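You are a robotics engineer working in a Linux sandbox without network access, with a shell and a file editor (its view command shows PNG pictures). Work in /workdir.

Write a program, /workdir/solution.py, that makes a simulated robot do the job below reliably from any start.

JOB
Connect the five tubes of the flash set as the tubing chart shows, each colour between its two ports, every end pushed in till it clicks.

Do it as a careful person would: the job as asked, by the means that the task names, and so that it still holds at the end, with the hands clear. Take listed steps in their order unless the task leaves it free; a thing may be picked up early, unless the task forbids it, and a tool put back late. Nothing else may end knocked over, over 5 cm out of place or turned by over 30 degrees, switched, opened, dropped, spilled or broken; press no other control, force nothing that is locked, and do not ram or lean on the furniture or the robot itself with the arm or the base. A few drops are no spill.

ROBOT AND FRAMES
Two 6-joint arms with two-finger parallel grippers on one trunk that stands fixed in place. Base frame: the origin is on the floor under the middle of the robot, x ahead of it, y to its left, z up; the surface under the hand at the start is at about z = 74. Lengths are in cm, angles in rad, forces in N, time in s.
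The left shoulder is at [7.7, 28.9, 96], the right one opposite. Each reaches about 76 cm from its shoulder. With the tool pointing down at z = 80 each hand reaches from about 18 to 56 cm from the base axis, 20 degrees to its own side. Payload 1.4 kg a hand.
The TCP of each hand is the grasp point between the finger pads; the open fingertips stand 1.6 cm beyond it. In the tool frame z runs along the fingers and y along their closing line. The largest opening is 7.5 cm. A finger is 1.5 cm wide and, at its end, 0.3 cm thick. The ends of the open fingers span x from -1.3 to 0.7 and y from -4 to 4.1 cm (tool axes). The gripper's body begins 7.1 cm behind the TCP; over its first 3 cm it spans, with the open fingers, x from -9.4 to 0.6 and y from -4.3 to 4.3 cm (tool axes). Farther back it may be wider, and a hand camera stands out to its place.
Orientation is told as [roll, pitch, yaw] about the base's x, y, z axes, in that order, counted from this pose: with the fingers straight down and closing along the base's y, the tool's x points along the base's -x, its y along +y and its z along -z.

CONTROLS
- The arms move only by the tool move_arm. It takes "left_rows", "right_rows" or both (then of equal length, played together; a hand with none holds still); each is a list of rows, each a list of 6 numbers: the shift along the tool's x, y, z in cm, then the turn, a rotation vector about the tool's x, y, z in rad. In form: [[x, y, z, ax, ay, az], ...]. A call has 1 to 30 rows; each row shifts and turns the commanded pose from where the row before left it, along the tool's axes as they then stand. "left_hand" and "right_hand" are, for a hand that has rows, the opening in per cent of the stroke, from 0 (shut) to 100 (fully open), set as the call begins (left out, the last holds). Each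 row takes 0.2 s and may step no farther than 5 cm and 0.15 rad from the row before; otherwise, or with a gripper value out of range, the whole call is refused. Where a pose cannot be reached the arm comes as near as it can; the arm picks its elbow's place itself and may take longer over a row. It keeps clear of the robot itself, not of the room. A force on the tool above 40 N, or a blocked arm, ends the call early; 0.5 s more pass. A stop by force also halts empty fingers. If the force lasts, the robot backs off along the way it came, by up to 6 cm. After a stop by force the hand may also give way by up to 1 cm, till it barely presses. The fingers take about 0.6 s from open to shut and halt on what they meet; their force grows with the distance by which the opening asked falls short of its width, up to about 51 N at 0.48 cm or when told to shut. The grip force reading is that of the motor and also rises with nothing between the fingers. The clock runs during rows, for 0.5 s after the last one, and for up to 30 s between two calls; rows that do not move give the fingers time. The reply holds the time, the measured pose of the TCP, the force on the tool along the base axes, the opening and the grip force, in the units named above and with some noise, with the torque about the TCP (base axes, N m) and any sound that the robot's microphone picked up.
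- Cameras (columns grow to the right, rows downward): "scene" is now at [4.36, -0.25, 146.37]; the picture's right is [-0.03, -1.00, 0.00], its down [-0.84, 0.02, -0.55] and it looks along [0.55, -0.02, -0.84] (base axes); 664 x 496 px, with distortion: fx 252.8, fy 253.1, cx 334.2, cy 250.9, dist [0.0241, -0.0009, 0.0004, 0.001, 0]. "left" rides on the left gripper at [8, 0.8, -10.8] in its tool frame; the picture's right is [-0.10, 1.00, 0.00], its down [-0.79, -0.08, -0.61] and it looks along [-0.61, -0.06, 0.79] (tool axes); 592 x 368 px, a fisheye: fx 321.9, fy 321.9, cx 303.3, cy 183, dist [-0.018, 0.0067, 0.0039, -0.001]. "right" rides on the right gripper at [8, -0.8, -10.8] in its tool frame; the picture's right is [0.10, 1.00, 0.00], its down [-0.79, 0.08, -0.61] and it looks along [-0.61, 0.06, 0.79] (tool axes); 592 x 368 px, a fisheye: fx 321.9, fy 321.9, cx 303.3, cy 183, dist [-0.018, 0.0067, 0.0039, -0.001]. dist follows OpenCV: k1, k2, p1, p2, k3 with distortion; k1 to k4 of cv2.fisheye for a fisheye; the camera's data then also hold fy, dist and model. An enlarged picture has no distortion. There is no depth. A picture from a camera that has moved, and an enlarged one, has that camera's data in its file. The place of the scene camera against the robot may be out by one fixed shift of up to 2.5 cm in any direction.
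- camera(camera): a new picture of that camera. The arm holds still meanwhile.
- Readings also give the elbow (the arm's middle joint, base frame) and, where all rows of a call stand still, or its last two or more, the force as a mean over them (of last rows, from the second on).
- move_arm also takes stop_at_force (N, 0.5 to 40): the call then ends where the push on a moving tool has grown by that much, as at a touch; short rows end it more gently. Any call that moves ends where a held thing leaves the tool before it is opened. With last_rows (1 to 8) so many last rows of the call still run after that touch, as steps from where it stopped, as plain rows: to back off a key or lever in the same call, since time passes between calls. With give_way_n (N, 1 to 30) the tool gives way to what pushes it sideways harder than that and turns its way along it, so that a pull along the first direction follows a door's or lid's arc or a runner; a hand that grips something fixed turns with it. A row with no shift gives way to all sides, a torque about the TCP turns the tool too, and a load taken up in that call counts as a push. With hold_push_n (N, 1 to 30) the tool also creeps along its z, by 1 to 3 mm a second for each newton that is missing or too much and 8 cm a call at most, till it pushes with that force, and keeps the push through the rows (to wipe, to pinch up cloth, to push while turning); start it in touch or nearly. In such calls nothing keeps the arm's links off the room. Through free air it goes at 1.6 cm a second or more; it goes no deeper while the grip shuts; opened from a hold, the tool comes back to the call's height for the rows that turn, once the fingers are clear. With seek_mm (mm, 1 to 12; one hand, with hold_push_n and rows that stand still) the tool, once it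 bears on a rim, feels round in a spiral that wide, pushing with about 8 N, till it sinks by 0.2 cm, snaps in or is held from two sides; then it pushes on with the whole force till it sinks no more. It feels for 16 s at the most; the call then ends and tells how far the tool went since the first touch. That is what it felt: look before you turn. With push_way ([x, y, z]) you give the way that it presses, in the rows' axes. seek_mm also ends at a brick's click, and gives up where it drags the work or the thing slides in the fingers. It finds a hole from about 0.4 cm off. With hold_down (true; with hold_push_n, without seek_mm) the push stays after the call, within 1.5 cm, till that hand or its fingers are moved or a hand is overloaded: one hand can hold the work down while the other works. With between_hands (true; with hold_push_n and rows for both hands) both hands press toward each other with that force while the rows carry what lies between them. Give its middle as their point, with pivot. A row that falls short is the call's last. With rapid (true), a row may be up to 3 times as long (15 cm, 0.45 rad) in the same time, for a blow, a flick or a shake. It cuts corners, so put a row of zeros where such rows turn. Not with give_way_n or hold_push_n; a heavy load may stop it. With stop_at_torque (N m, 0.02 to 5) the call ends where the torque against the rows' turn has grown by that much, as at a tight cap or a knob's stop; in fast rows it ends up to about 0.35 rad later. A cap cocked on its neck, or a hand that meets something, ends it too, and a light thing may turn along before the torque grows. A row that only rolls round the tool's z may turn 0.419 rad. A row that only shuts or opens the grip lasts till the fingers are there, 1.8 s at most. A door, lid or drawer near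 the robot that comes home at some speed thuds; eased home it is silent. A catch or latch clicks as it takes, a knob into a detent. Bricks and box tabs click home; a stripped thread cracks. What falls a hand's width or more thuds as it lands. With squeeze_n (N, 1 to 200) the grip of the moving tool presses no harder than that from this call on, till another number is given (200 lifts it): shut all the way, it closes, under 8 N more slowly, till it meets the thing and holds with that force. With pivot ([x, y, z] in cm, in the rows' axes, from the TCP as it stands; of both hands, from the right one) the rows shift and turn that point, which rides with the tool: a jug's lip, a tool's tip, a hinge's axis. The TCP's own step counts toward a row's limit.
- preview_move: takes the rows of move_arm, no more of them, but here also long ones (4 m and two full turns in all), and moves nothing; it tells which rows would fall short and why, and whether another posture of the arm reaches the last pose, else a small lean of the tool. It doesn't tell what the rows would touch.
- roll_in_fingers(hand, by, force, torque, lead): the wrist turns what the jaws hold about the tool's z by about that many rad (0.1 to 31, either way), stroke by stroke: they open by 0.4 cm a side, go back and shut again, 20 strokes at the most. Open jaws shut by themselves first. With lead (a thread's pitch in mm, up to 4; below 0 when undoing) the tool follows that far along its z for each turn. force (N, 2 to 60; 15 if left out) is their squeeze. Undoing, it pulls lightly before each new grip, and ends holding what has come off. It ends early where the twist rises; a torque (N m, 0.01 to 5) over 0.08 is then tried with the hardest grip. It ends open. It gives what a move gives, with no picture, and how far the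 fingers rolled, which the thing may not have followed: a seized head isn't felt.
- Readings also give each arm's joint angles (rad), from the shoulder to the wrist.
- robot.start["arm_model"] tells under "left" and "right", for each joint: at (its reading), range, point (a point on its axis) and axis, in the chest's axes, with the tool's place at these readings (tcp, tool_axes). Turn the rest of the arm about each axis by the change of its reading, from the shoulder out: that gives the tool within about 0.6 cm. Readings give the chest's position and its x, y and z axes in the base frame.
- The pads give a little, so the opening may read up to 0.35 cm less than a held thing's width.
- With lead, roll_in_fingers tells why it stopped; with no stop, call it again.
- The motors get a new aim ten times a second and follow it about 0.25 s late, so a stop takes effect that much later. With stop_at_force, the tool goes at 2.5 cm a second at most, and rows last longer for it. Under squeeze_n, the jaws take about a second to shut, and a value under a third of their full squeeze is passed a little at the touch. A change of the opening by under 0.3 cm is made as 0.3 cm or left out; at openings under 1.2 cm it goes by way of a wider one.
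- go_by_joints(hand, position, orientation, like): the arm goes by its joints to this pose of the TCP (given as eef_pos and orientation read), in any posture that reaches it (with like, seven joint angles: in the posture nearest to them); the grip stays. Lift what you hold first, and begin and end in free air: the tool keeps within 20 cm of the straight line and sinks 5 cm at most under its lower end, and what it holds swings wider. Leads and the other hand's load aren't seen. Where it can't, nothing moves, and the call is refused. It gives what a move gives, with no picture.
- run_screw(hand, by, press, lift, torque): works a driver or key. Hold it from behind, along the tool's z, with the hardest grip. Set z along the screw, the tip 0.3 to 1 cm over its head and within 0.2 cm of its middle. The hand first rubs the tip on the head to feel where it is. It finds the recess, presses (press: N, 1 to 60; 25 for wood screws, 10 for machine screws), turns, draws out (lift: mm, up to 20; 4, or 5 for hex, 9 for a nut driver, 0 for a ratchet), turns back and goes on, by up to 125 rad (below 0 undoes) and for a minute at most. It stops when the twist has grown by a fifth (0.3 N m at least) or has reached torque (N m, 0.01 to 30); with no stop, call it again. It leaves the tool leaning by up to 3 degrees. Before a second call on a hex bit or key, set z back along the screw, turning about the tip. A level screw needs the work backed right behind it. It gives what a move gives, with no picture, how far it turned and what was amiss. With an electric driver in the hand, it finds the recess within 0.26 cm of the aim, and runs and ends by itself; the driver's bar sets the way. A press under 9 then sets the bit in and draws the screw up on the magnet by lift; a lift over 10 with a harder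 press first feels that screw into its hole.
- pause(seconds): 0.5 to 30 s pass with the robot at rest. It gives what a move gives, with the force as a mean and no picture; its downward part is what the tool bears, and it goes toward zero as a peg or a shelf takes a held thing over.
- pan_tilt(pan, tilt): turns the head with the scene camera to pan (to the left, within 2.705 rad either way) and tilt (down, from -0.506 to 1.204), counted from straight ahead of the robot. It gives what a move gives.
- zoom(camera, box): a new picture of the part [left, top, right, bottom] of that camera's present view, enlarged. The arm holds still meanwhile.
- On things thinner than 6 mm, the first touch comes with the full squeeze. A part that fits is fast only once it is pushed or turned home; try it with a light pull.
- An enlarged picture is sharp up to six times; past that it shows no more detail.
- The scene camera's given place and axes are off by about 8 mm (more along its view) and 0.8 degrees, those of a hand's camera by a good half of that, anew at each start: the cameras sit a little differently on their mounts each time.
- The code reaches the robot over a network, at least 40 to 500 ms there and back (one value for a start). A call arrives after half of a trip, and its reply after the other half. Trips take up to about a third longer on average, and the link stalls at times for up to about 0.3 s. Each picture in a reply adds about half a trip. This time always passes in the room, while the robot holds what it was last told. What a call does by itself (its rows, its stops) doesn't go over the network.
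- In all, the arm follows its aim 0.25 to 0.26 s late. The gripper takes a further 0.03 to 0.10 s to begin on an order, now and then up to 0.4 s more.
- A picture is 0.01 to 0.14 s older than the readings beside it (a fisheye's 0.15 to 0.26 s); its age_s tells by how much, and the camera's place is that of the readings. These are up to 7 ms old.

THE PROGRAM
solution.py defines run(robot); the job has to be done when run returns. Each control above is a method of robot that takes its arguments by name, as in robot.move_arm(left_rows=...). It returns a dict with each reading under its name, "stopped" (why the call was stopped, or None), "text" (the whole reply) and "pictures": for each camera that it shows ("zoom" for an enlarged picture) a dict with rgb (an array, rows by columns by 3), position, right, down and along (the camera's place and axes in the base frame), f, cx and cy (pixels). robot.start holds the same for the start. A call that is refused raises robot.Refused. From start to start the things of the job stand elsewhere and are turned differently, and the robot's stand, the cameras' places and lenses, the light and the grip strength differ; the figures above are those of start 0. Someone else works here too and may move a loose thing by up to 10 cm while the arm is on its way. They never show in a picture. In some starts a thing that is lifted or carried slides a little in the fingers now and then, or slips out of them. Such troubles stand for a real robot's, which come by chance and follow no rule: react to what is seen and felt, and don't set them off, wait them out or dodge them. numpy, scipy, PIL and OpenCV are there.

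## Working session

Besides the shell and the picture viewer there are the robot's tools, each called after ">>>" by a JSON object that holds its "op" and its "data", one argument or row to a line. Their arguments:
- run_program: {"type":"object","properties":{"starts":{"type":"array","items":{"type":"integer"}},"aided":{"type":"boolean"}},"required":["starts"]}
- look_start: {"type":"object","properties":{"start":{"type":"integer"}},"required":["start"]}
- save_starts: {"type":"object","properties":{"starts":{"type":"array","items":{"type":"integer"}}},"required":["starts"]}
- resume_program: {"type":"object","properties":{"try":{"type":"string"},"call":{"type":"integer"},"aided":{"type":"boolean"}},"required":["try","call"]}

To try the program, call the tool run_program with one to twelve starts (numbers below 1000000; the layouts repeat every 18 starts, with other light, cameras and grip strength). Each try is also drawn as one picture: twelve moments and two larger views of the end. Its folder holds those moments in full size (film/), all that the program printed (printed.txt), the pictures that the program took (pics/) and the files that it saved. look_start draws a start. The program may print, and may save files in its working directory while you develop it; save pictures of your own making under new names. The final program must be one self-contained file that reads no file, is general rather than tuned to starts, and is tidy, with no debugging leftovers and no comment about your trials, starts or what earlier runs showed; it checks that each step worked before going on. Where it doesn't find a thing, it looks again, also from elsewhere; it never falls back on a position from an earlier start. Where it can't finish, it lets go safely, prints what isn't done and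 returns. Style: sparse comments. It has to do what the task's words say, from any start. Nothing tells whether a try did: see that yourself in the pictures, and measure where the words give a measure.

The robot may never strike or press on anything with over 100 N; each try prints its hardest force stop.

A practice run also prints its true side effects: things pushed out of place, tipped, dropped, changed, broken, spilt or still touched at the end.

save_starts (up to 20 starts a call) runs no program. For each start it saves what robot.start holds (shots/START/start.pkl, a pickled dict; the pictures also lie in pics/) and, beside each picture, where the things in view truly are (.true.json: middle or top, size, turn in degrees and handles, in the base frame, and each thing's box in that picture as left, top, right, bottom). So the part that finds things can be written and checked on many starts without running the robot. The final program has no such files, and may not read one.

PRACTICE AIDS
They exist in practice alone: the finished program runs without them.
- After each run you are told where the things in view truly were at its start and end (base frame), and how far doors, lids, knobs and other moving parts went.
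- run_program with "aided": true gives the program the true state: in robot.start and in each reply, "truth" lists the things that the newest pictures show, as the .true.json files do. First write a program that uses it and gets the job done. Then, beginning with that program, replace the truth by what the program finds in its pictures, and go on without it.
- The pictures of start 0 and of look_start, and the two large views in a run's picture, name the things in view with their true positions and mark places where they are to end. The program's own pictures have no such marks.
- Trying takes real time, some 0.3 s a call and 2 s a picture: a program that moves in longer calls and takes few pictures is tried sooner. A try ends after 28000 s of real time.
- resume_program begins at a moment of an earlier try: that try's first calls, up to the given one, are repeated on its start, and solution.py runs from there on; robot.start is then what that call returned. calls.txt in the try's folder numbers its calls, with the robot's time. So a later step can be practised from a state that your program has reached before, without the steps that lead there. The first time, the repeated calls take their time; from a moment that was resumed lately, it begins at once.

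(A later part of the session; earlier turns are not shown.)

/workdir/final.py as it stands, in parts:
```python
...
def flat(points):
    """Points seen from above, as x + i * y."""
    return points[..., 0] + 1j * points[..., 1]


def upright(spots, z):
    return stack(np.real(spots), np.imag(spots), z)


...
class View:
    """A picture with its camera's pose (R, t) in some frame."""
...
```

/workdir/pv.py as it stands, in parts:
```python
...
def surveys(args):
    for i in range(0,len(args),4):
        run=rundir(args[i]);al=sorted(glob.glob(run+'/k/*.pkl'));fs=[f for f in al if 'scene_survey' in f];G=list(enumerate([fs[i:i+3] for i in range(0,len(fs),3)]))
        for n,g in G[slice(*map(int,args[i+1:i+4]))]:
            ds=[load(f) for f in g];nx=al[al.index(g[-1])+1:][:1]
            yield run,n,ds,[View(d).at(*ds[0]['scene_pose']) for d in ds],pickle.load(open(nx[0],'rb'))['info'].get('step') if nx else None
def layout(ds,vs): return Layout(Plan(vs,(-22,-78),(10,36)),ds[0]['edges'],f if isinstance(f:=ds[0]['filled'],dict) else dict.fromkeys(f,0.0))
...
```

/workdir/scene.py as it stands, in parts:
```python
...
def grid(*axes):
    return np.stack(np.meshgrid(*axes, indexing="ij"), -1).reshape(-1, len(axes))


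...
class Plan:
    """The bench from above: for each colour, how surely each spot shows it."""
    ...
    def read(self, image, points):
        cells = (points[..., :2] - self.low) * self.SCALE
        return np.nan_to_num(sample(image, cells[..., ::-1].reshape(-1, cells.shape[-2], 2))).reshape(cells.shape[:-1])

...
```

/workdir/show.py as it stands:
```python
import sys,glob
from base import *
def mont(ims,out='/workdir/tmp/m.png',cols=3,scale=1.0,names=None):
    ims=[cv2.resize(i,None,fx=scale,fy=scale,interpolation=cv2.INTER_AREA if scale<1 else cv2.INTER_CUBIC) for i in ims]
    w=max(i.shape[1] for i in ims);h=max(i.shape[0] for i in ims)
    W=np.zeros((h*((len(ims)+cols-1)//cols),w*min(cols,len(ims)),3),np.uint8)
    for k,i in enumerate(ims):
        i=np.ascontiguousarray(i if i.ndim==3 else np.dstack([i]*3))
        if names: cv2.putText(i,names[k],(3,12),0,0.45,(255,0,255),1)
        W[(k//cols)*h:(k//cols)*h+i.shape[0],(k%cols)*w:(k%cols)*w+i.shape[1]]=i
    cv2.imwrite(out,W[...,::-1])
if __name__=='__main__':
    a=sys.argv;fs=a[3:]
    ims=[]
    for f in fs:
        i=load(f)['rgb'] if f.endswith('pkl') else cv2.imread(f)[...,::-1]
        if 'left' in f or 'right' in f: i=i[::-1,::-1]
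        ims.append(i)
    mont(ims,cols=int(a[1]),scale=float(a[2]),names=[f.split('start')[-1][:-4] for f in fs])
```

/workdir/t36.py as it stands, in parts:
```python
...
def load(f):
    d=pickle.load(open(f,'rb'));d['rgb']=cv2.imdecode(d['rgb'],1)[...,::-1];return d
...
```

>>> {"op": "run_program", "data": {
  "starts": [19,24,27,28,29,30,31,32,33,34,53,40]
}}

```text
start 19: the program ran to its end; ended at 2712 s after 1327 calls; force stops 0; side effects: none; picture: runs/021_start19/film.png
truly, at the start (base frame, cm): red tube middle [45.3, 30.5, 74.3]; red tube end middle [48.1, 46.3, 74.6], turned 169.0 degrees; red tube end middle [42.6, 14.7, 74.6], turned 169.0 degrees; blue tube middle [41.4, -14.5, 74.3]; blue tube end middle [42.1, 1.4, 74.6], turned 177.0 degrees; blue tube end middle [40.7, -30.5, 74.6], turned 178.0 degrees; yellow tube middle [49.7, -4.6, 74.3]; yellow tube end middle [51.6, 14.9, 74.6], turned 175.0 degrees; yellow tube end middle [46.9, -24.1, 74.6], turned 170.0 degrees; green tube middle [49.9, 18.3, 74.4]; green tube end middle [48.2, 37.2, 74.6], turned 178.0 degrees; green tube end middle [52.3, -0.4, 74.7], turned -83.0 degrees; black tube middle [47.8, 2.2, 74.4]; black tube end middle [46.6, 22.4, 74.6], turned 169.0 degrees; black tube end middle [50.5, -17.8, 74.7], turned -83.0 degrees; mug middle [54.0, -55.0, 77.7], turned -50.0 degrees
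truly, at the end (base frame, cm): red tube middle [44.0, 30.1, 75.3]; red tube end middle [52.2, 36.8, 76.6], turned -88.0 degrees; red tube end middle [52.2, 24.0, 76.6], turned 96.0 degrees; blue tube middle [43.9, 24.8, 75.4]; blue tube end middle [52.2, 31.2, 76.5], turned 55.0 degrees; blue tube end middle [52.2, 18.6, 76.6], turned -87.0 degrees; yellow tube middle [41.2, -1.7, 74.9]; yellow tube end middle [47.5, 11.8, 74.7], turned -57.0 degrees; yellow tube end middle [52.2, -7.3, 76.6], turned 149.0 degrees; green tube middle [43.5, -4.3, 76.0]; green tube end middle [52.2, 5.8, 76.6], turned -90.0 degrees; green tube end middle [52.2, -12.8, 76.6], turned -89.0 degrees; black tube middle [42.7, -10.7, 75.2]; black tube end middle [52.2, 0.2, 76.6], turned 36.0 degrees; black tube end middle [52.2, -21.0, 76.6], turned 26.0 degrees; mug middle [54.0, -55.0, 77.7], turned -50.0 degrees
60 steps [' rim'] Not done, no plug is home in: PUMP OUT.

start 24: the program ran to its end; ended at 845 s after 445 calls; force stops 0; side effects: none; picture: runs/021_start24/film.png
truly, at the start (base frame, cm): red tube middle [41.2, 33.9, 74.3]; red tube end middle [44.9, 49.5, 74.6], turned 170.0 degrees; red tube end middle [37.4, 18.3, 74.7], turned -106.0 degrees; blue tube middle [34.7, -20.0, 74.3]; blue tube end middle [35.9, -4.0, 74.6], turned 176.0 degrees; blue tube end middle [33.6, -35.9, 74.6], turned 177.0 degrees; yellow tube middle [42.5, -18.3, 74.3]; yellow tube end middle [40.3, 1.3, 74.6], turned -173.0 degrees; yellow tube end middle [44.7, -37.9, 74.6], turned -173.0 degrees; green tube middle [38.8, 21.4, 74.3]; green tube end middle [33.4, 39.5, 74.6], turned -165.0 degrees; green tube end middle [42.6, 2.9, 74.6], turned -178.0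 degrees; black tube middle [44.8, -4.1, 74.3]; black tube end middle [44.5, 16.2, 74.6], turned -179.0 degrees; black tube end middle [45.0, -24.3, 74.6], turned 180.0 degrees; stopcock middle [61.3, 52.1, 76.9], turned -90.0 degrees
truly, at the end (base frame, cm): red tube middle [39.1, 24.8, 75.3]; red tube end middle [47.2, 31.8, 76.6], turned 90.0 degrees; red tube end middle [47.2, 19.0, 76.6], turned 152.0 degrees; blue tube middle [39.0, 19.6, 75.5]; blue tube end middle [47.2, 26.2, 76.6], turned 85.0 degrees; blue tube end middle [47.2, 13.5, 76.6], turned 26.0 degrees; yellow tube middle [37.8, -2.5, 75.3]; yellow tube end middle [47.2, 8.0, 76.6], turned 137.0 degrees; yellow tube end middle [47.2, -12.2, 76.6], turned 89.0 degrees; green tube middle [38.0, -8.8, 75.4]; green tube end middle [47.2, 0.8, 76.6], turned 66.0 degrees; green tube end middle [47.2, -17.8, 76.6], turned 95.0 degrees; black tube middle [37.7, -15.7, 75.1]; black tube end middle [47.2, -4.8, 76.6], turned -83.0 degrees; black tube end middle [47.2, -26.0, 76.6], turned 86.0 degrees; mug middle [49.0, -60.0, 77.7], turned -50.0 degrees
14 steps [] All five tubes are connected.

start 27: the program ran to its end; ended at 1619 s after 777 calls; force stops 0; side effects: none; picture: runs/021_start27/film.png
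truly, at the start (base frame, cm): red tube middle [45.1, 23.2, 74.3]; red tube end middle [45.2, 39.2, 74.6], turned 179.0 degrees; red tube end middle [45.1, 7.1, 74.6], turned 179.0 degrees; blue tube middle [38.5, -28.8, 74.4]; blue tube end middle [33.3, -13.6, 74.7], turned -73.0 degrees; blue tube end middle [44.0, -43.8, 74.6], turned -172.0 degrees; yellow tube middle [36.5, -21.9, 74.3]; yellow tube end middle [40.0, -2.5, 74.6], turned -179.0 degrees; yellow tube end middle [33.2, -41.3, 74.6], turned -180.0 degrees; green tube middle [35.4, 25.7, 74.3]; green tube end middle [34.8, 44.6, 74.6], turned -178.0 degrees; green tube end middle [35.9, 6.8, 74.6], turned -179.0 degrees; black tube middle [41.0, -6.5, 74.3]; black tube end middle [41.4, 13.7, 74.6], turned 179.0 degrees; black tube end middle [40.6, -26.7, 74.6], turned 178.0 degrees
truly, at the end (base frame, cm): red tube middle [39.3, 19.1, 75.2]; red tube end middle [47.2, 26.7, 76.6], turned 46.0 degrees; red tube end middle [47.2, 14.0, 76.6], turned -150.0 degrees; blue tube middle [39.0, 14.2, 75.5]; blue tube end middle [47.2, 21.2, 76.6], turned -63.0 degrees; blue tube end middle [47.2, 8.5, 76.6], turned -44.0 degrees; yellow tube middle [37.8, -7.4, 75.3]; yellow tube end middle [47.2, 3.0, 76.6], turned 35.0 degrees; yellow tube end middle [47.2, -17.2, 76.6], turned 34.0 degrees; green tube middle [38.1, -14.1, 75.3]; green tube end middle [47.2, -4.2, 76.6], turned 92.0 degrees; green tube end middle [47.2, -22.8, 76.6], turned 92.0 degrees; black tube middle [37.7, -20.8, 75.1]; black tube end middle [47.2, -9.8, 76.6], turned -72.0 degrees; black tube end middle [47.2, -31.0, 76.6], turned 100.0 degrees; mug middle [49.0, -65.0, 77.7], turned -50.0 degrees
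27 steps ['HALTED the tube slipped out ', ' rim', ' rim', ' rim', ' rim', ' rim', 'HALTED the blue plug did not click into SOLVENT', ' rim', 'HALTED the yellow plug did not click into COLUM'] All five tubes are connected.

start 28: the program ran to its end; ended at 1134 s after 611 calls; force stops 0; side effects: none; picture: runs/021_start28/film.png
truly, at the start (base frame, cm): red tube middle [39.0, 10.7, 74.3]; red tube end middle [39.8, 26.7, 74.6], turned 177.0 degrees; red tube end middle [38.3, -5.3, 74.6], turned 177.0 degrees; blue tube middle [41.3, -31.1, 74.4]; blue tube end middle [34.2, -17.2, 74.7], turned -52.0 degrees; blue tube end middle [43.5, -46.7, 74.6], turned 171.0 degrees; yellow tube middle [38.9, -31.5, 74.3]; yellow tube end middle [39.0, -11.8, 74.6], turned 179.0 degrees; yellow tube end middle [39.0, -51.2, 74.6], turned -179.0 degrees; green tube middle [45.5, 19.3, 74.3]; green tube end middle [43.8, 38.2, 74.6], turned -175.0 degrees; green tube end middle [47.2, 0.5, 74.6], turned -175.0 degrees; black tube middle [42.4, -6.4, 74.3]; black tube end middle [42.0, 13.8, 74.6], turned -179.0 degrees; black tube end middle [42.7, -26.7, 74.6], turned -179.0 degrees; bleed knob middle [54.0, 47.0, 75.3], turned -90.0 degrees
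truly, at the end (base frame, cm): red tube middle [39.1, 9.9, 75.3]; red tube end middle [47.2, 16.8, 76.6], turned -86.0 degrees; red tube end middle [47.2, 4.0, 76.6], turned 78.0 degrees; blue tube middle [39.0, 4.7, 75.6]; blue tube end middle [47.2, 11.2, 76.6], turned 32.0 degrees; blue tube end middle [47.2, -1.5, 76.6], turned 29.0 degrees; yellow tube middle [37.8, -17.4, 75.2]; yellow tube end middle [47.2, -7.0, 76.6], turned 110.0 degrees; yellow tube end middle [47.2, -27.2, 76.6], turned -85.0 degrees; green tube middle [38.0, -23.8, 75.5]; green tube end middle [47.2, -14.2, 76.6], turned -86.0 degrees; green tube end middle [47.2, -32.8, 76.6], turned -57.0 degrees; black tube middle [37.8, -30.8, 75.1]; black tube end middle [47.2, -19.8, 76.6], turned 146.0 degrees; black tube end middle [47.2, -41.0, 76.5], turned -143.0 degrees; vacuum gauge middle [53.0, 55.0, 75.4], turned -90.0 degrees
21 steps [' rim', ' rim', ' rim'] All five tubes are connected.

start 29: the program ran to its end; ended at 1045 s after 585 calls; force stops 0; side effects: none; picture: runs/021_start29/film.png
truly, at the start (base frame, cm): red tube middle [43.2, 18.3, 74.3]; red tube end middle [39.0, 33.8, 74.6], turned -165.0 degrees; red tube end middle [47.4, 2.9, 74.6], turned -165.0 degrees; blue tube middle [35.8, -30.9, 74.3]; blue tube end middle [36.3, -14.9, 74.6], turned 178.0 degrees; blue tube end middle [35.4, -46.9, 74.6], turned 179.0 degrees; yellow tube middle [43.0, -27.9, 74.4]; yellow tube end middle [39.9, -8.4, 74.7], turned -85.0 degrees; yellow tube end middle [46.0, -47.4, 74.6], turned 164.0 degrees; green tube middle [33.3, 12.7, 74.3]; green tube end middle [33.8, 31.6, 74.6], turned 179.0 degrees; green tube end middle [32.8, -6.2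, 74.6], turned 178.0 degrees; black tube middle [42.2, -13.9, 74.4]; black tube end middle [41.3, 6.3, 74.6], turned 167.0 degrees; black tube end middle [46.5, -33.4, 74.7], turned -70.0 degrees
truly, at the end (base frame, cm): red tube middle [39.0, 15.2, 75.3]; red tube end middle [47.2, 21.8, 76.6], turned -20.0 degrees; red tube end middle [47.2, 9.0, 76.6], turned 147.0 degrees; blue tube middle [39.1, 8.6, 76.3]; blue tube end middle [47.2, 16.1, 76.6], turned -101.0 degrees; blue tube end middle [47.2, 3.5, 76.7], turned -12.0 degrees; yellow tube middle [37.8, -12.7, 75.2]; yellow tube end middle [47.2, -2.0, 76.6], turned 82.0 degrees; yellow tube end middle [47.2, -22.2, 76.6], turned -78.0 degrees; green tube middle [38.1, -18.9, 75.3]; green tube end middle [47.2, -9.2, 76.6], turned 120.0 degrees; green tube end middle [47.2, -27.8, 76.6], turned -62.0 degrees; black tube middle [37.7, -25.8, 75.3]; black tube end middle [47.2, -14.8, 76.6], turned -117.0 degrees; black tube end middle [47.2, -36.0, 76.6], turned -101.0 degrees; mug middle [49.0, -70.0, 77.7], turned -50.0 degrees
21 steps ['HALTED the fingers did not close on the black t', 'seat blue'] All five tubes are connected.

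start 30: the program ran to its end; ended at 1175 s after 624 calls; force stops 0; side effects: none; picture: runs/021_start30/film.png
truly, at the start (base frame, cm): red tube middle [43.0, 25.5, 74.3]; red tube end middle [45.8, 41.1, 74.6], turned 178.0 degrees; red tube end middle [39.2, 9.9, 74.6], turned 167.0 degrees; blue tube middle [41.5, -18.6, 74.3]; blue tube end middle [35.9, -3.6, 74.6], turned 142.0 degrees; blue tube end middle [47.1, -33.6, 74.6], turned -168.0 degrees; yellow tube middle [43.8, -7.7, 74.4]; yellow tube end middle [47.5, 11.4, 74.6], turned 176.0 degrees; yellow tube end middle [37.5, -26.4, 74.7], turned -120.0 degrees; green tube middle [38.4, 21.3, 74.3]; green tube end middle [41.1, 40.1, 74.6], turned 166.0 degrees; green tube end middle [35.6, 2.6, 74.6], turned 170.0 degrees; black tube middle [39.9, 11.8, 74.6]; black tube end middle [41.0, 31.9, 74.7], turned 1.0 degrees; black tube end middle [35.8, -7.9, 74.9], turned 177.0 degrees
truly, at the end (base frame, cm): red tube middle [39.0, 25.0, 75.3]; red tube end middle [47.2, 31.8, 76.6], turned 77.0 degrees; red tube end middle [47.2, 19.0, 76.6], turned 98.0 degrees; blue tube middle [39.0, 19.3, 75.4]; blue tube end middle [47.2, 26.2, 76.6], turned 91.0 degrees; blue tube end middle [47.2, 13.5, 76.6], turned 77.0 degrees; yellow tube middle [38.5, -3.1, 75.3]; yellow tube end middle [47.2, 7.9, 76.6], turned -70.0 degrees; yellow tube end middle [47.2, -12.2, 76.6], turned 114.0 degrees; green tube middle [38.5, -8.7, 75.3]; green tube end middle [47.2, 0.8, 76.6], turned 46.0 degrees; green tube end middle [47.2, -17.8, 76.6], turned 110.0 degrees; black tube middle [38.5, -13.7, 75.6]; black tube end middle [47.2, -4.8, 76.6], turned -91.0 degrees; black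 tube end middle [47.2, -26.0, 76.6], turned -91.0 degrees; mug middle [49.0, -60.0, 77.7], turned -50.0 degrees
21 steps [' rim', ' rim', ' rim', ' rim'] All five tubes are connected.

start 31: the program ran to its end; ended at 939 s after 511 calls; force stops 0; side effects: none; picture: runs/021_start31/film.png
truly, at the start (base frame, cm): red tube middle [41.5, 33.2, 74.3]; red tube end middle [44.3, 49.0, 74.6], turned 169.0 degrees; red tube end middle [38.8, 17.4, 74.6], turned 169.0 degrees; blue tube middle [44.7, -17.1, 74.3]; blue tube end middle [44.2, -1.1, 74.6], turned -178.0 degrees; blue tube end middle [45.1, -33.1, 74.6], turned -178.0 degrees; yellow tube middle [46.0, -6.3, 74.3]; yellow tube end middle [45.0, 13.4, 74.6], turned -177.0 degrees; yellow tube end middle [47.0, -26.0, 74.6], turned -177.0 degrees; green tube middle [43.6, 29.7, 74.3]; green tube end middle [48.5, 47.9, 74.6], turned 167.0 degrees; green tube end middle [39.2, 11.3, 74.6], turned 170.0 degrees; black tube middle [42.1, 2.8, 74.3]; black tube end middle [43.5, 23.0, 74.6], turned 169.0 degrees; black tube end middle [41.6, -17.4, 74.6], turned 175.0 degrees; mug middle [49.0, -55.0, 77.7], turned -50.0 degrees
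truly, at the end (base frame, cm): red tube middle [39.1, 29.8, 75.3]; red tube end middle [47.2, 36.8, 76.6], turned 95.0 degrees; red tube end middle [47.2, 24.0, 76.6], turned -127.0 degrees; blue tube middle [39.0, 24.4, 75.4]; blue tube end middle [47.2, 31.2, 76.6], turned 89.0 degrees; blue tube end middle [47.2, 18.5, 76.6], turned 158.0 degrees; yellow tube middle [38.9, 1.6, 75.2]; yellow tube end middle [47.2, 13.0, 76.6], turned -97.0 degrees; yellow tube end middle [47.2, -7.2, 76.6], turned -72.0 degrees; green tube middle [38.2, -4.2, 75.4]; green tube end middle [47.2, 5.8, 76.6], turned 45.0 degrees; green tube end middle [47.2, -12.8, 76.6], turned 75.0 degrees; black tube middle [37.7, -10.7, 75.2]; black tube end middle [47.2, 0.2, 76.6], turned -92.0 degrees; black tube end middle [47.2, -21.0, 76.6], turned 115.0 degrees; mug middle [49.0, -55.0, 77.7], turned -50.0 degrees
17 steps [] All five tubes are connected.

start 32: the program ran to its end; ended at 918 s after 525 calls; force stops 0; side effects: none; picture: runs/021_start32/film.png
truly, at the start (base frame, cm): red tube middle [38.6, 15.8, 74.3]; red tube end middle [39.5, 31.8, 74.6], turned 176.0 degrees; red tube end middle [37.7, -0.2, 74.6], turned 176.0 degrees; blue tube middle [46.9, -29.6, 74.3]; blue tube end middle [46.8, -13.6, 74.6], turned 175.0 degrees; blue tube end middle [47.4, -45.6, 74.6], turned 178.0 degrees; yellow tube middle [43.4, -19.4, 74.3]; yellow tube end middle [47.5, -0.2, 74.6], turned 172.0 degrees; yellow tube end middle [40.8, -38.8, 74.6], turned -178.0 degrees; green tube middle [34.6, 7.0, 74.3]; green tube end middle [33.9, 25.9, 74.6], turned -178.0 degrees; green tube end middle [35.2, -11.9, 74.6], turned -179.0 degrees; black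 tube middle [45.2, -6.3, 74.4]; black tube end middle [47.2, 13.8, 74.6], turned 176.0 degrees; black tube end middle [44.8, -26.4, 74.7], turned -88.0 degrees; bleed knob middle [54.0, 52.0, 75.3], turned -90.0 degrees
truly, at the end (base frame, cm): red tube middle [39.0, 15.2, 75.3]; red tube end middle [47.2, 21.8, 76.6], turned 100.0 degrees; red tube end middle [47.2, 9.0, 76.6], turned -76.0 degrees; blue tube middle [39.0, 9.7, 75.5]; blue tube end middle [47.2, 16.2, 76.6], turned -108.0 degrees; blue tube end middle [47.2, 3.5, 76.6], turned 85.0 degrees; yellow tube middle [38.0, -12.8, 75.2]; yellow tube end middle [47.2, -2.0, 76.6], turned 37.0 degrees; yellow tube end middle [47.2, -22.2, 76.6], turned -176.0 degrees; green tube middle [38.4, -17.4, 75.6]; green tube end middle [47.2, -9.2, 76.6], turned -77.0 degrees; green tube end middle [47.2, -27.8, 76.6], turned 130.0 degrees; black tube middle [37.6, -25.1, 75.1]; black tube end middle [47.2, -14.8, 76.5], turned -1.0 degrees; black tube end middle [47.2, -36.0, 76.6], turned 139.0 degrees; mug middle [49.0, -70.0, 77.7], turned -50.0 degrees
19 steps ['HALTED stopped in row 4 (right hand): the held '] All five tubes are connected.

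start 33: the program ran to its end; ended at 984 s after 531 calls; force stops 0; side effects: none; picture: runs/021_start33/film.png
truly, at the start (base frame, cm): red tube middle [42.1, 29.1, 74.3]; red tube end middle [46.7, 44.4, 74.6], turned 163.0 degrees; red tube end middle [37.6, 13.7, 74.6], turned 163.0 degrees; blue tube middle [43.5, -14.2, 74.3]; blue tube end middle [45.4, 1.7, 74.7], turned -98.0 degrees; blue tube end middle [40.9, -29.9, 74.7], turned -102.0 degrees; yellow tube middle [41.2, -21.4, 74.3]; yellow tube end middle [40.4, -1.7, 74.6], turned 176.0 degrees; yellow tube end middle [43.2, -41.0, 74.6], turned -177.0 degrees; green tube middle [44.9, 8.7, 74.3]; green tube end middle [44.2, 27.6, 74.6], turned -179.0 degrees; green tube end middle [45.7, -10.2, 74.6], turned 163.0 degrees; black tube middle [42.7, -3.4, 74.4]; black tube end middle [41.5, 16.8, 74.6], turned 162.0 degrees; black tube end middle [44.7, -23.6, 74.7], turned -87.0 degrees
truly, at the end (base frame, cm): red tube middle [39.0, 20.1, 75.3]; red tube end middle [47.2, 26.8, 76.6], turned -72.0 degrees; red tube end middle [47.2, 14.0, 76.6], turned -96.0 degrees; blue tube middle [38.9, 14.9, 75.5]; blue tube end middle [47.2, 21.2, 76.6], turned -90.0 degrees; blue tube end middle [47.2, 8.5, 76.6], turned -92.0 degrees; yellow tube middle [37.7, -7.4, 75.2]; yellow tube end middle [47.1, 3.0, 76.6], turned -106.0 degrees; yellow tube end middle [47.2, -17.2, 76.6], turned -107.0 degrees; green tube middle [38.1, -14.1, 75.4]; green tube end middle [47.2, -4.2, 76.6], turned 143.0 degrees; green tube end middle [47.2, -22.8, 76.6], turned -117.0 degrees; black tube middle [37.7, -20.4, 75.3]; black tube end middle [47.2, -9.8, 76.6], turned 132.0 degrees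; black tube end middle [47.2, -31.0, 76.6], turned -106.0 degrees; mug middle [49.0, -65.0, 77.7], turned -50.0 degrees
19 steps ['HALTED there is no room for the hand ', 'HALTED there is no room for the hand '] All five tubes are connected.

start 34: the program ran to its end; ended at 949 s after 534 calls; force stops 0; side effects: none; picture: runs/021_start34/film.png
truly, at the start (base frame, cm): red tube middle [39.2, 30.1, 74.3]; red tube end middle [40.5, 46.1, 74.6], turned 175.0 degrees; red tube end middle [38.0, 14.1, 74.6], turned 175.0 degrees; blue tube middle [45.5, -18.3, 74.3]; blue tube end middle [45.1, -2.3, 74.6], turned -179.0 degrees; blue tube end middle [45.9, -34.2, 74.6], turned -178.0 degrees; yellow tube middle [38.7, -17.7, 74.3]; yellow tube end middle [40.2, 2.0, 74.6], turned 176.0 degrees; yellow tube end middle [37.1, -37.3, 74.6], turned 176.0 degrees; green tube middle [32.9, 17.1, 74.3]; green tube end middle [33.3, 36.0, 74.6], turned 179.0 degrees; green tube end middle [32.4, -1.9, 74.6], turned 178.0 degrees; black tube middle [47.4, 4.5, 74.3]; black tube end middle [47.2, 24.8, 74.6], turned -180.0 degrees; black tube end middle [47.5, -15.7, 74.6], turned 180.0 degrees
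truly, at the end (base frame, cm): red tube middle [39.0, 20.1, 75.3]; red tube end middle [47.2, 26.8, 76.6], turned -16.0 degrees; red tube end middle [47.2, 14.0, 76.6], turned 81.0 degrees; blue tube middle [38.9, 14.7, 75.6]; blue tube end middle [47.2, 21.2, 76.6], turned 146.0 degrees; blue tube end middle [47.2, 8.5, 76.6], turned 89.0 degrees; yellow tube middle [37.8, -7.4, 75.3]; yellow tube end middle [47.2, 3.0, 76.6], turned 129.0 degrees; yellow tube end middle [47.2, -17.2, 76.6], turned -68.0 degrees; green tube middle [39.3, -15.1, 75.4]; green tube end middle [47.2, -4.2, 76.6], turned 54.0 degrees; green tube end middle [47.2, -22.8, 76.6], turned 125.0 degrees; black tube middle [37.8, -21.3, 75.2]; black tube end middle [47.2, -9.8, 76.6], turned 170.0 degrees; black tube end middle [47.2, -31.0, 76.6], turned 100.0 degrees; mug middle [49.0, -65.0, 77.7], turned -50.0 degrees
18 steps [] All five tubes are connected.

start 53: the program ran to its end; ended at 980 s after 504 calls; force stops 0; side effects: none; picture: runs/021_start53/film.png
truly, at the start (base frame, cm): red tube middle [39.9, 26.7, 74.3]; red tube end middle [42.9, 42.5, 74.6], turned 169.0 degrees; red tube end middle [37.0, 11.0, 74.6], turned 169.0 degrees; blue tube middle [33.2, -19.3, 74.3]; blue tube end middle [33.2, -3.3, 74.6], turned 180.0 degrees; blue tube end middle [33.2, -35.3, 74.6], turned -179.0 degrees; yellow tube middle [46.8, -16.8, 74.3]; yellow tube end middle [47.1, 2.9, 74.6], turned 180.0 degrees; yellow tube end middle [46.5, -36.6, 74.6], turned 179.0 degrees; green tube middle [44.9, 11.8, 74.3]; green tube end middle [43.9, 30.7, 74.6], turned -177.0 degrees; green tube end middle [45.9, -7.1, 74.6], turned -177.0 degrees; black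 tube middle [42.6, 1.8, 74.3]; black tube end middle [43.5, 22.0, 74.6], turned 178.0 degrees; black tube end middle [41.8, -18.4, 74.6], turned 177.0 degrees; mug middle [49.0, -60.0, 77.7], turned -50.0 degrees
truly, at the end (base frame, cm): red tube middle [39.0, 25.1, 75.6]; red tube end middle [47.2, 31.8, 76.7], turned -106.0 degrees; red tube end middle [47.2, 19.0, 76.6], turned -96.0 degrees; blue tube middle [39.5, 18.1, 75.6]; blue tube end middle [47.2, 26.2, 76.6], turned -59.0 degrees; blue tube end middle [47.2, 13.5, 76.6], turned -93.0 degrees; yellow tube middle [37.8, -2.4, 75.3]; yellow tube end middle [47.2, 8.0, 76.6], turned -138.0 degrees; yellow tube end middle [47.2, -12.2, 76.7], turned 29.0 degrees; green tube middle [38.1, -8.9, 75.2]; green tube end middle [47.2, 0.8, 76.6], turned -104.0 degrees; green tube end middle [47.2, -17.8, 76.6], turned -63.0 degrees; black tube middle [37.7, -15.8, 75.3]; black tube end middle [47.2, -4.8, 76.6], turned 97.0 degrees; black tube end middle [47.2, -26.0, 76.6], turned 70.0 degrees; mug middle [49.0, -60.0, 77.7], turned -50.0 degrees
17 steps [] All five tubes are connected.

start 40: the program ran to its end; ended at 782 s after 433 calls; force stops 0; side effects: none; picture: runs/021_start40/film.png
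truly, at the start (base frame, cm): red tube middle [41.5, 18.9, 74.3]; red tube end middle [42.3, 34.9, 74.6], turned 176.0 degrees; red tube end middle [40.7, 2.9, 74.6], turned 177.0 degrees; blue tube middle [35.6, -31.5, 74.3]; blue tube end middle [36.8, -15.6, 74.6], turned 176.0 degrees; blue tube end middle [34.5, -47.5, 74.6], turned 176.0 degrees; yellow tube middle [39.7, -25.7, 74.3]; yellow tube end middle [40.5, -6.0, 74.6], turned 178.0 degrees; yellow tube end middle [39.0, -45.4, 74.6], turned 178.0 degrees; green tube middle [36.6, 22.3, 74.3]; green tube end middle [38.3, 41.1, 74.6], turned 175.0 degrees; green tube end middle [35.0, 3.4, 74.6], turned 174.0 degrees; black tube middle [44.1, 2.7, 74.3]; black tube end middle [45.6, 22.9, 74.6], turned 176.0 degrees; black tube end middle [42.6, -17.4, 74.6], turned 175.0 degrees; bleed knob middle [54.0, 52.0, 75.3], turned -90.0 degrees
truly, at the end (base frame, cm): red tube middle [39.1, 14.8, 75.3]; red tube end middle [47.2, 21.8, 76.6], turned -83.0 degrees; red tube end middle [47.2, 9.0, 76.6], turned 140.0 degrees; blue tube middle [39.0, 9.7, 75.5]; blue tube end middle [47.2, 16.2, 76.6], turned 103.0 degrees; blue tube end middle [47.2, 3.5, 76.6], turned 31.0 degrees; yellow tube middle [37.8, -12.4, 75.1]; yellow tube end middle [47.2, -2.0, 76.6], turned 46.0 degrees; yellow tube end middle [47.2, -22.2, 76.6], turned -76.0 degrees; green tube middle [39.0, -20.2, 75.4]; green tube end middle [47.2, -9.2, 76.6], turned 84.0 degrees; green tube end middle [47.2, -27.8, 76.6], turned -86.0 degrees; black tube middle [37.8, -26.0, 75.4]; black tube end middle [47.2, -14.8, 76.6], turned 85.0 degrees; black tube end middle [47.2, -36.0, 76.6], turned -37.0 degrees; mug middle [49.0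, -70.0, 77.7], turned -50.0 degrees
13 steps [] All five tubes are connected.
```

```bash
cd /workdir; cut -c1-150 runs/021_start19/log.txt | sed -E 's/ seen.*//' | head -90
```

```text
left 7 7 [ 0.13  0.13 -0.09] [52.13 35.84 73.64 -0.01] [-18.8 -74.2]

right 7 7 [-0.18 -0.07  0.44] [52.13 37.04 73.62  0.02] [-18.8 -74.2]

 red:conn 0.9--3
[94] l connect red b0.3 [-10.8 -21.7  -1.7] PUMP A
 red:conn 0.2-30
[158] l connect red b0.3 [-5.2 10.4  1. ] SOLVENTS A
 blu:move 6.7--6
[220] l move blue b-0.4 [-11.4 -35.   -1.6] [ -9.5 -17.7  -1.9   1.8]
 blu:conn 2.1--6
[262] l connect blue b0.3 [ -9.9 -17.9   1.3] SOLVENTS B
 blu:conn 0.3-62
[344] l connect blue b0.3 [-16.6 -29.   -1.6] PUMP B
 gre:move 44.5--14 bla:move 4.6--20
[410] r move black b0.8 [ -3.1 -53.8   1.7] [ -8.8 -65.    2.1   4.5]
 bla:conn 0.6--20
[452] r connect black b0.3 [ -9.  -65.5  -1.2] COLLECT IN
 bla:conn 0.9-30
[515] l connect black b0.3 [ -7.8 -26.8   1.1] DETECTOR OUT
 gre:move 40.1--11
[578] l move green b16.3 [ -3.4 -20.3  -1.4] [ -7.6 -14.   -2.    4.5]
 yel:rake 20.9--10 gre:move 10.6--11
[617] r move green b0.8 [ -9.  -32.5   2. ] [-12.  -58.9   2.    4.5]
 yel:rake 20.8--11 gre:conn 4.7--11
[662] r connect green b0.3 [-11.7 -59.7  -1.2] COLUMN OUT
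 gre:conn 0.6-30
[732] l connect green b0.3 [ -9.7 -28.6   1.1] DETECTOR IN
 yel:rake 23.5-0
[793] l rake yellow b4.3 [ -1.  -27.1   1.6] [ -4.5 -27.1   1.6   0. ] down [-0.05  0.05  0.16] [-4.39  1.4   6.72]
 yel:move 23.3-0
[831] r move yellow b-0.4 [ -6.7 -61.3  -1.7] [-12.7 -57.9  -0.4   1.8]
 yel:conn 9.5-0
[871] r connect yellow b0.3 [-13.  -58.6  -0.9] COLUMN IN
 yel:move 13.8-30
[939] l move yellow b21.3 [-15.7 -39.3  -1. ] [-15.7 -42.1  -0.9   1.8]
 yel:move 15.6-30
[974] l move yellow b4.3 [-11.4 -26.4  -2.3] [ -8.8 -25.2  -2.4   1.8]
 yel:move 16.6-30
[1017] l move yellow b4.3 [ -9.2 -24.9   0.9] [ -6.7 -24.9   0.9   1.8]
 yel:move 18.2-30
[1056] l move yellow b4.3 [ -7.  -24.9   1. ] [ -9.8 -25.1   0.9   1.8]
 yel:move 20.0-30
[1094] l move yellow b3.3 [ -9.5 -23.8   0.9] [ -8.8 -26.2   1.    1.8]
 yel:move 21.2-30
[1132] l move yellow b3.3 [ -9.9 -25.   -2.3] [ -7.9 -23.1  -2.3   1.8]
 yel:move 22.3-30
[1172] r move yellow b22.3 [-14.9 -39.7   1.9] [-15.3 -42.2   2.    1.8]
 yel:move 24.6-30
[1212] l move yellow b7.3 [-13.9 -28.4  -2.3] [-11.5 -29.4  -2.2   1.8]
 yel:move 25.9-30
[1253] l move yellow b5.3 [-12.2 -26.3   1. ] [ -9.7 -27.3   1.1   1.8]
 yel:move 27.3-30
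[1292] l move yellow b3.3 [ -9.6 -24.7  -2.2] [ -8.1 -26.8  -2.2   1.8]
 yel:move 28.9-30
[1335] l move yellow b6.3 [-11.4 -27.7   0.8] [ -8.9 -29.    0.8   1.8]
 yel:move 30.4-30
[1374] l move yellow b6.3 [ -9.5 -27.8   0.7] [ -7.8 -29.8   0.7   1.8]
 yel:move 32.0-30
[1414] r move yellow b11.3 [-12.8 -31.5   1. ] [-14.7 -33.3   1.    1.8]
 yel:move 33.6-30
[1453] l move yellow b3.3 [ -9.8 -26.9   0.7] [ -7.  -27.1   0.7   1.8]
 yel:move 35.1-30
[1492] r move yellow b11.3 [-13.  -31.6   1. ] [-14.9 -33.3   1.1   1.8]
 yel:move 36.7-30
[1529] l move yellow b6.3 [-12.3 -28.9  -2.4] [ -9.4 -28.8  -2.4   1.8]
 yel:move 38.0-30
[1569] l move yellow b3.3 [ -8.3 -25.6   0.8] [ -7.7 -23.    0.8   1.8]
 yel:move 39.1-30
[1606] r move yellow b17.3 [-14.6 -35.    1.3] [-15.6 -37.6   1.4   1.8]
 yel:move 40.5-30
[1646] r move yellow b22.3 [-15.6 -41.9  -0.9] [-15.5 -44.5  -1.    1.8]
 yel:move 42.5-30
[1687] l move yellow b7.3 [-12.7 -29.1  -2.1] [-11.1 -31.3  -2.2   1.8]
 yel:move 44.5-30
[1728] l move yellow b3.3 [-11.  -26.2   1.1] [ -8.3 -26.1   1.1   1.8]
 yel:move 45.2-30
[1770] r move yellow b10.3 [-12.7 -31.8   1.2] [-13.8 -34.1   1.1   1.8]
 yel:move 47.4-30
[1807] l move yellow b5.3 [-12.3 -29.    1.1] [ -9.7 -28.3   1.    1.8]
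 yel:move 48.3-30
[1847] r move yellow b10.3 [-12.7 -31.7   1.1] [-15.  -32.9   1.1   1.8]
 yel:move 50.2-30
[1883] l move yellow b6.3 [-13.5 -29.3   1. ] [-10.9 -30.4   0.9   1.8]
 yel:move 51.7-30
[1922] l move yellow b7.3 [-12.2 -30.8  -2.3] [ -9.6 -32.7  -2.3   1.8]
 yel:move 53.1-30
[1965] l move yellow b4.3 [-10.1 -27.5   0.9] [ -8.  -29.1   0.9   1.8]
 yel:move 54.5-30
[2005] r move yellow b12.3 [-13.6 -34.7   1.2] [-14.8 -37.    1.2   1.8]
```

```bash
cd /workdir && python pv.py -t 021_start19 12 20 1 021_start19 30 61 15
```

```text
(no output)
```

View /workdir/tmp/m.png

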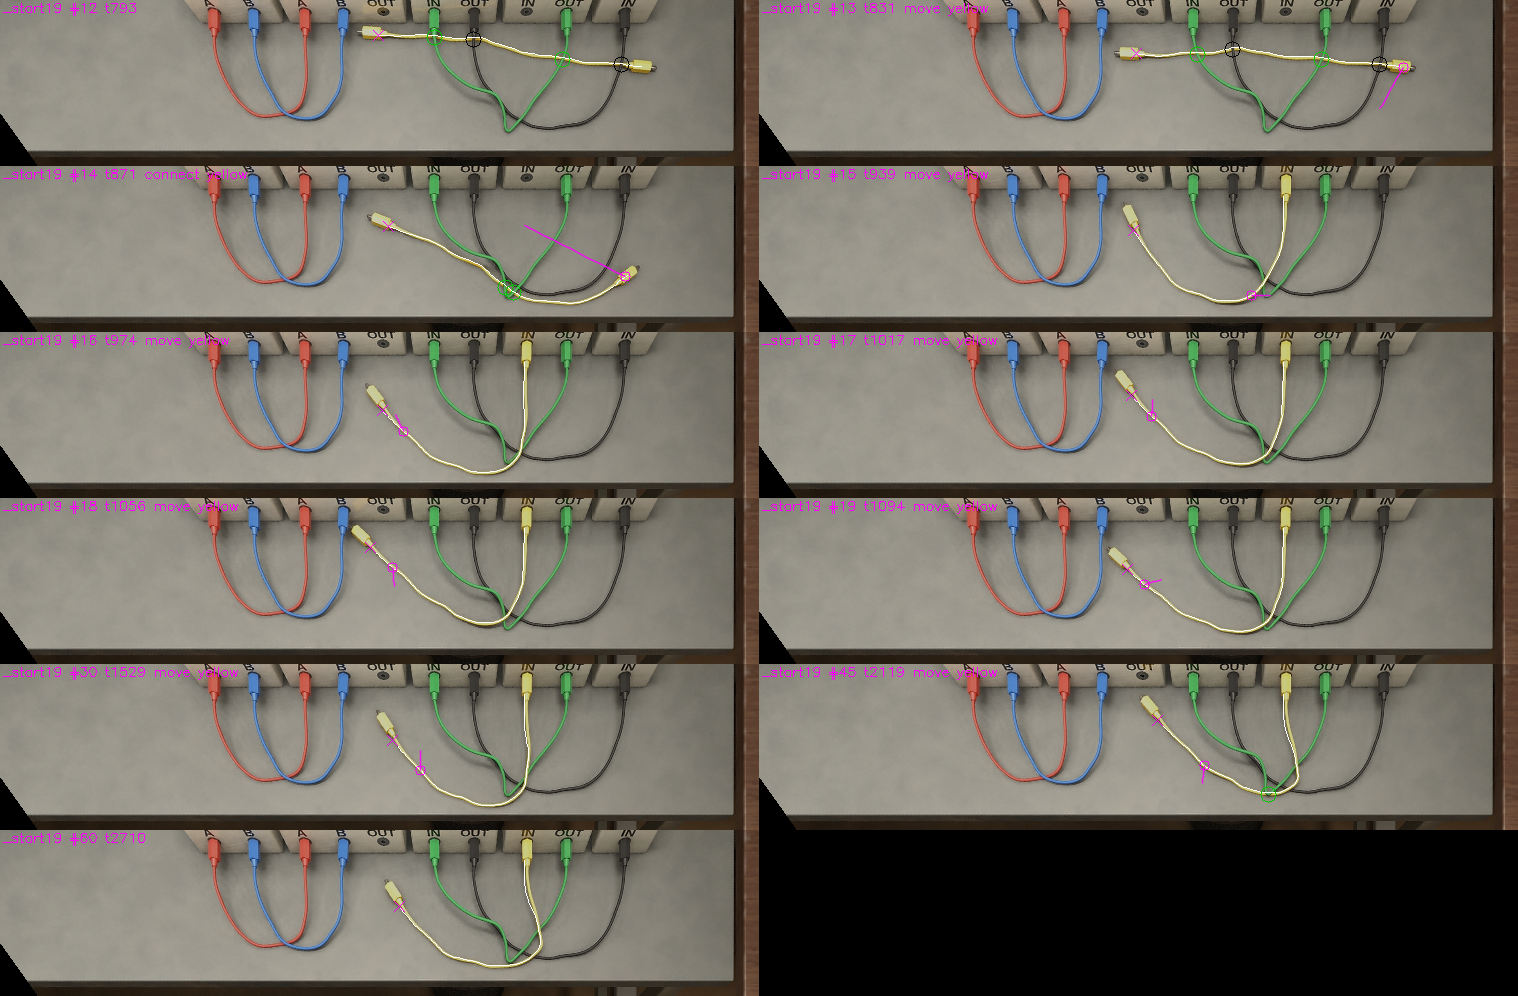

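```bash
cd /workdir && cat > t43.py <<'E'
from pv import *
ims=[]
for run,n,ds,vs,st in surveys(['021_start19',14,17,1]):
    pl=Plan(vs,(-22,-78),(10,36))
    spot={14:(-4.9,-23.3),15:(-4.5,-22),16:(-6.5,-22.3)}[n]
    P=np.array([[[*spot,RADIUS],[-12,-10-60,RADIUS],[-8,-20,RADIUS]]])
    print(n,[v.read(v.rgb.astype(np.float32),P)[0].round() for v in vs[1:2]],pl.read(pl.shows['yellow'],P))
    box=vs[1].box(grid([spot[0]-5,spot[0]+5],[spot[1]-7,spot[1]+7],[0]))
    ims.append(cv2.resize(vs[1].rgb[box[1]:box[3],box[0]:box[2]],(420,300),interpolation=cv2.INTER_CUBIC))
    i,j=((np.array(spot)-pl.low)*10).astype(int)
    ims.append(cv2.resize((pl.shows['yellow'][i-50:i+50,j-70:j+70][::-1,::-1]*255).astype(np.uint8),(420,300)))
mont(ims,cols=4)
print(vs[1].rgb.shape,np.percentile(vs[1].rgb.reshape(-1,3),[5,50,95,99.5],axis=0))
E
python t43.py
```

```text
14 [array([[243., 245., 206.],
       [ nan,  nan,  nan],
       [191., 188., 173.]], dtype=float32)] [[0. 0. 0.]]
15 [array([[240., 241., 181.],
       [ nan,  nan,  nan],
       [193., 187., 173.]], dtype=float32)] [[0.09002922 0.         0.        ]]
16 [array([[241., 243., 191.],
       [ nan,  nan,  nan],
       [190., 184., 170.]], dtype=float32)] [[0. 0. 0.]]
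(498, 664, 3) [[ 44.  33.  20.]
 [129. 124. 103.]
 [207. 206. 183.]
 [247. 246. 248.]]
```

View /workdir/tmp/m.png

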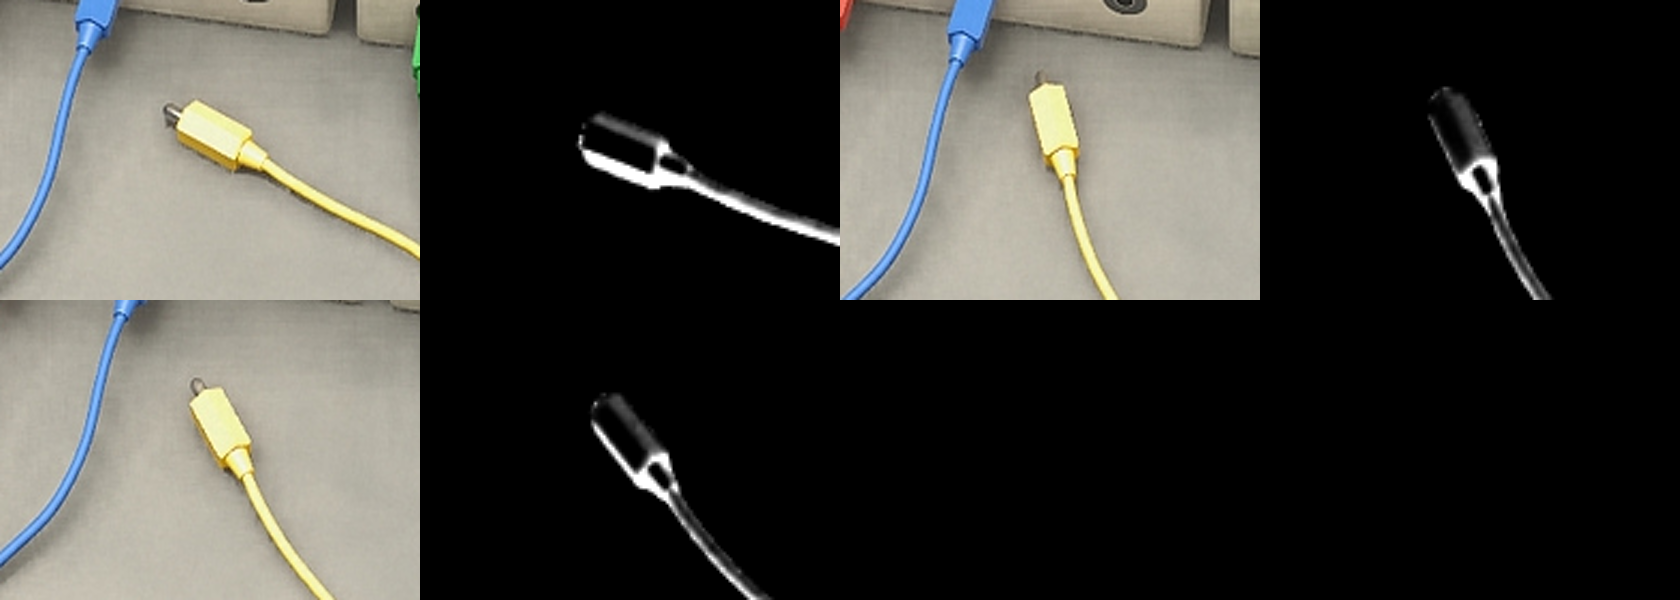

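```bash
cd /workdir && cat > t44.py <<'E'
from pv import *
rows=[]
for run in sorted(glob.glob('runs/01[456]_*')+glob.glob('runs/02*')):
    fs=sorted(glob.glob(run+'/k/*scene_survey*'))[:3]
    if not fs: continue
    ds=[load(f) for f in fs];v=View(ds[1]).at(*ds[0]['scene_pose'])
    P=grid(np.linspace(-16,-2,20),np.linspace(-45,-10,40),[0]).reshape(20,40,3)
    c=np.nanmedian(v.read(v.rgb.astype(np.float32),P),(0,1));out=[]
    for h in('left','right'):
        L=[np.median(load(f)['rgb'][::4,::4],(0,1)).mean() for f in glob.glob(run+f'/k/*{h}_look_again*')]
        out.append(np.round(np.percentile(L,[0,100])) if L else None)
    rows.append((c.mean(),run[5:],c.round(),*out,v.rgb.max()))
for r in sorted(rows,key=lambda r:r[0]): print(*r[1:])
E
python t44.py 2>&1 | awk 'NR<=6 || NR%4==0 || NR>28'
```

```text
021_start31 [99. 96. 86.] [64. 85.] [65. 89.] 255
014_start12 [101.  99.  97.] [65. 97.] [69. 99.] 240
021_start33 [113. 109. 101.] [ 90. 112.] [66. 87.] 246
020_start25 [121. 113. 103.] [72. 85.] [68. 81.] 255
014_start10 [117. 115. 110.] [77. 80.] [58. 80.] 255
021_start27 [115. 115. 115.] [ 92. 111.] [ 91. 106.] 255
021_start29 [130. 123. 111.] [48. 59.] [78. 94.] 255
020_start18 [132. 129. 116.] [64. 85.] [62. 77.] 255
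021_start30 [132. 132. 129.] [ 86. 108.] [80. 93.] 255
021_start53 [135. 133. 132.] [85. 97.] [ 89. 107.] 249
016_start1 [143. 140. 131.] [ 82. 113.] [79. 92.] 255
021_start28 [155. 144. 130.] [ 89. 111.] [ 71. 106.] 255
014_start9 [164. 160. 144.] [ 78. 107.] [ 91. 108.] 255
020_start21 [170. 162. 144.] [ 89. 106.] [ 83. 102.] 255
021_start19 [182. 177. 164.] [110. 154.] [ 81. 134.] 255
```

```bash
cd /workdir && cat > t45.py <<'E'
"""colour inside the loose plugs in the first survey"""
from pv import *
rows=[]
for run in sorted(glob.glob('runs/01[456]_*')+glob.glob('runs/02*')):
    for _,n,ds,vs,st in surveys([run[5:]+'/',0,1,1]):
        L=layout(ds,vs);rd=lambda P:np.nanmean([v.read(v.rgb.astype(np.float32),P) for v in vs],0)
        b=np.nanmedian(rd(grid(np.linspace(-16,-2,20),np.linspace(-45,-10,40),[0]).reshape(20,40,3)),(0,1));s=''
        for t in L.tubes:
            s+=f" {t.colour[:3]}"
            for e in t.ends:
                if isinstance(e,Plug):
                    P=upright(e.at(flat(INSIDE)),RADIUS)[None];c=np.median(rd(P)[0],0)
                    s+=f" {e.score*100:.0f}"+(f"({c[0]:.0f},{c[1]:.0f},{c[2]:.0f})" if t.colour=='yellow' else '')
                else: s+=' --'
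        rows.append((b.mean(),run[5:],f"{b.mean():.0f}",s))
for r in sorted(rows): print(*r[1:])
E
python t45.py 2>&1 | grep -v Warn | grep start
```

```text
(no output)
```

>>> {"op": "save_starts", "data": {
  "starts": [100,101,102,103,104,105,106,107,108,109,110,111,112,113,114,115,116,117,118,119]
}}

```text
shots/100: start.pkl, pics/000_scene.true.json, pics/000_right.true.json, pics/000_left.true.json
shots/101: start.pkl, pics/000_scene.true.json, pics/000_right.true.json, pics/000_left.true.json
shots/102: start.pkl, pics/000_scene.true.json, pics/000_right.true.json, pics/000_left.true.json
shots/103: start.pkl, pics/000_scene.true.json, pics/000_right.true.json, pics/000_left.true.json
shots/104: start.pkl, pics/000_scene.true.json, pics/000_right.true.json, pics/000_left.true.json
shots/105: start.pkl, pics/000_scene.true.json, pics/000_right.true.json, pics/000_left.true.json
shots/106: start.pkl, pics/000_scene.true.json, pics/000_right.true.json, pics/000_left.true.json
shots/107: start.pkl, pics/000_scene.true.json, pics/000_right.true.json, pics/000_left.true.json
shots/108: start.pkl, pics/000_scene.true.json, pics/000_right.true.json, pics/000_left.true.json
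shots/109: start.pkl, pics/000_scene.true.json, pics/000_right.true.json, pics/000_left.true.json
shots/110: start.pkl, pics/000_scene.true.json, pics/000_right.true.json, pics/000_left.true.json
shots/111: start.pkl, pics/000_scene.true.json, pics/000_right.true.json, pics/000_left.true.json
shots/112: start.pkl, pics/000_scene.true.json, pics/000_right.true.json, pics/000_left.true.json
shots/113: start.pkl, pics/000_scene.true.json, pics/000_right.true.json, pics/000_left.true.json
shots/114: start.pkl, pics/000_scene.true.json, pics/000_right.true.json, pics/000_left.true.json
shots/115: start.pkl, pics/000_scene.true.json, pics/000_right.true.json, pics/000_left.true.json
shots/116: start.pkl, pics/000_scene.true.json, pics/000_right.true.json, pics/000_left.true.json
shots/117: start.pkl, pics/000_scene.true.json, pics/000_right.true.json, pics/000_left.true.json
shots/118: start.pkl, pics/000_scene.true.json, pics/000_right.true.json, pics/000_left.true.json
shots/119: start.pkl, pics/000_scene.true.json, pics/000_right.true.json, pics/000_left.true.json
```

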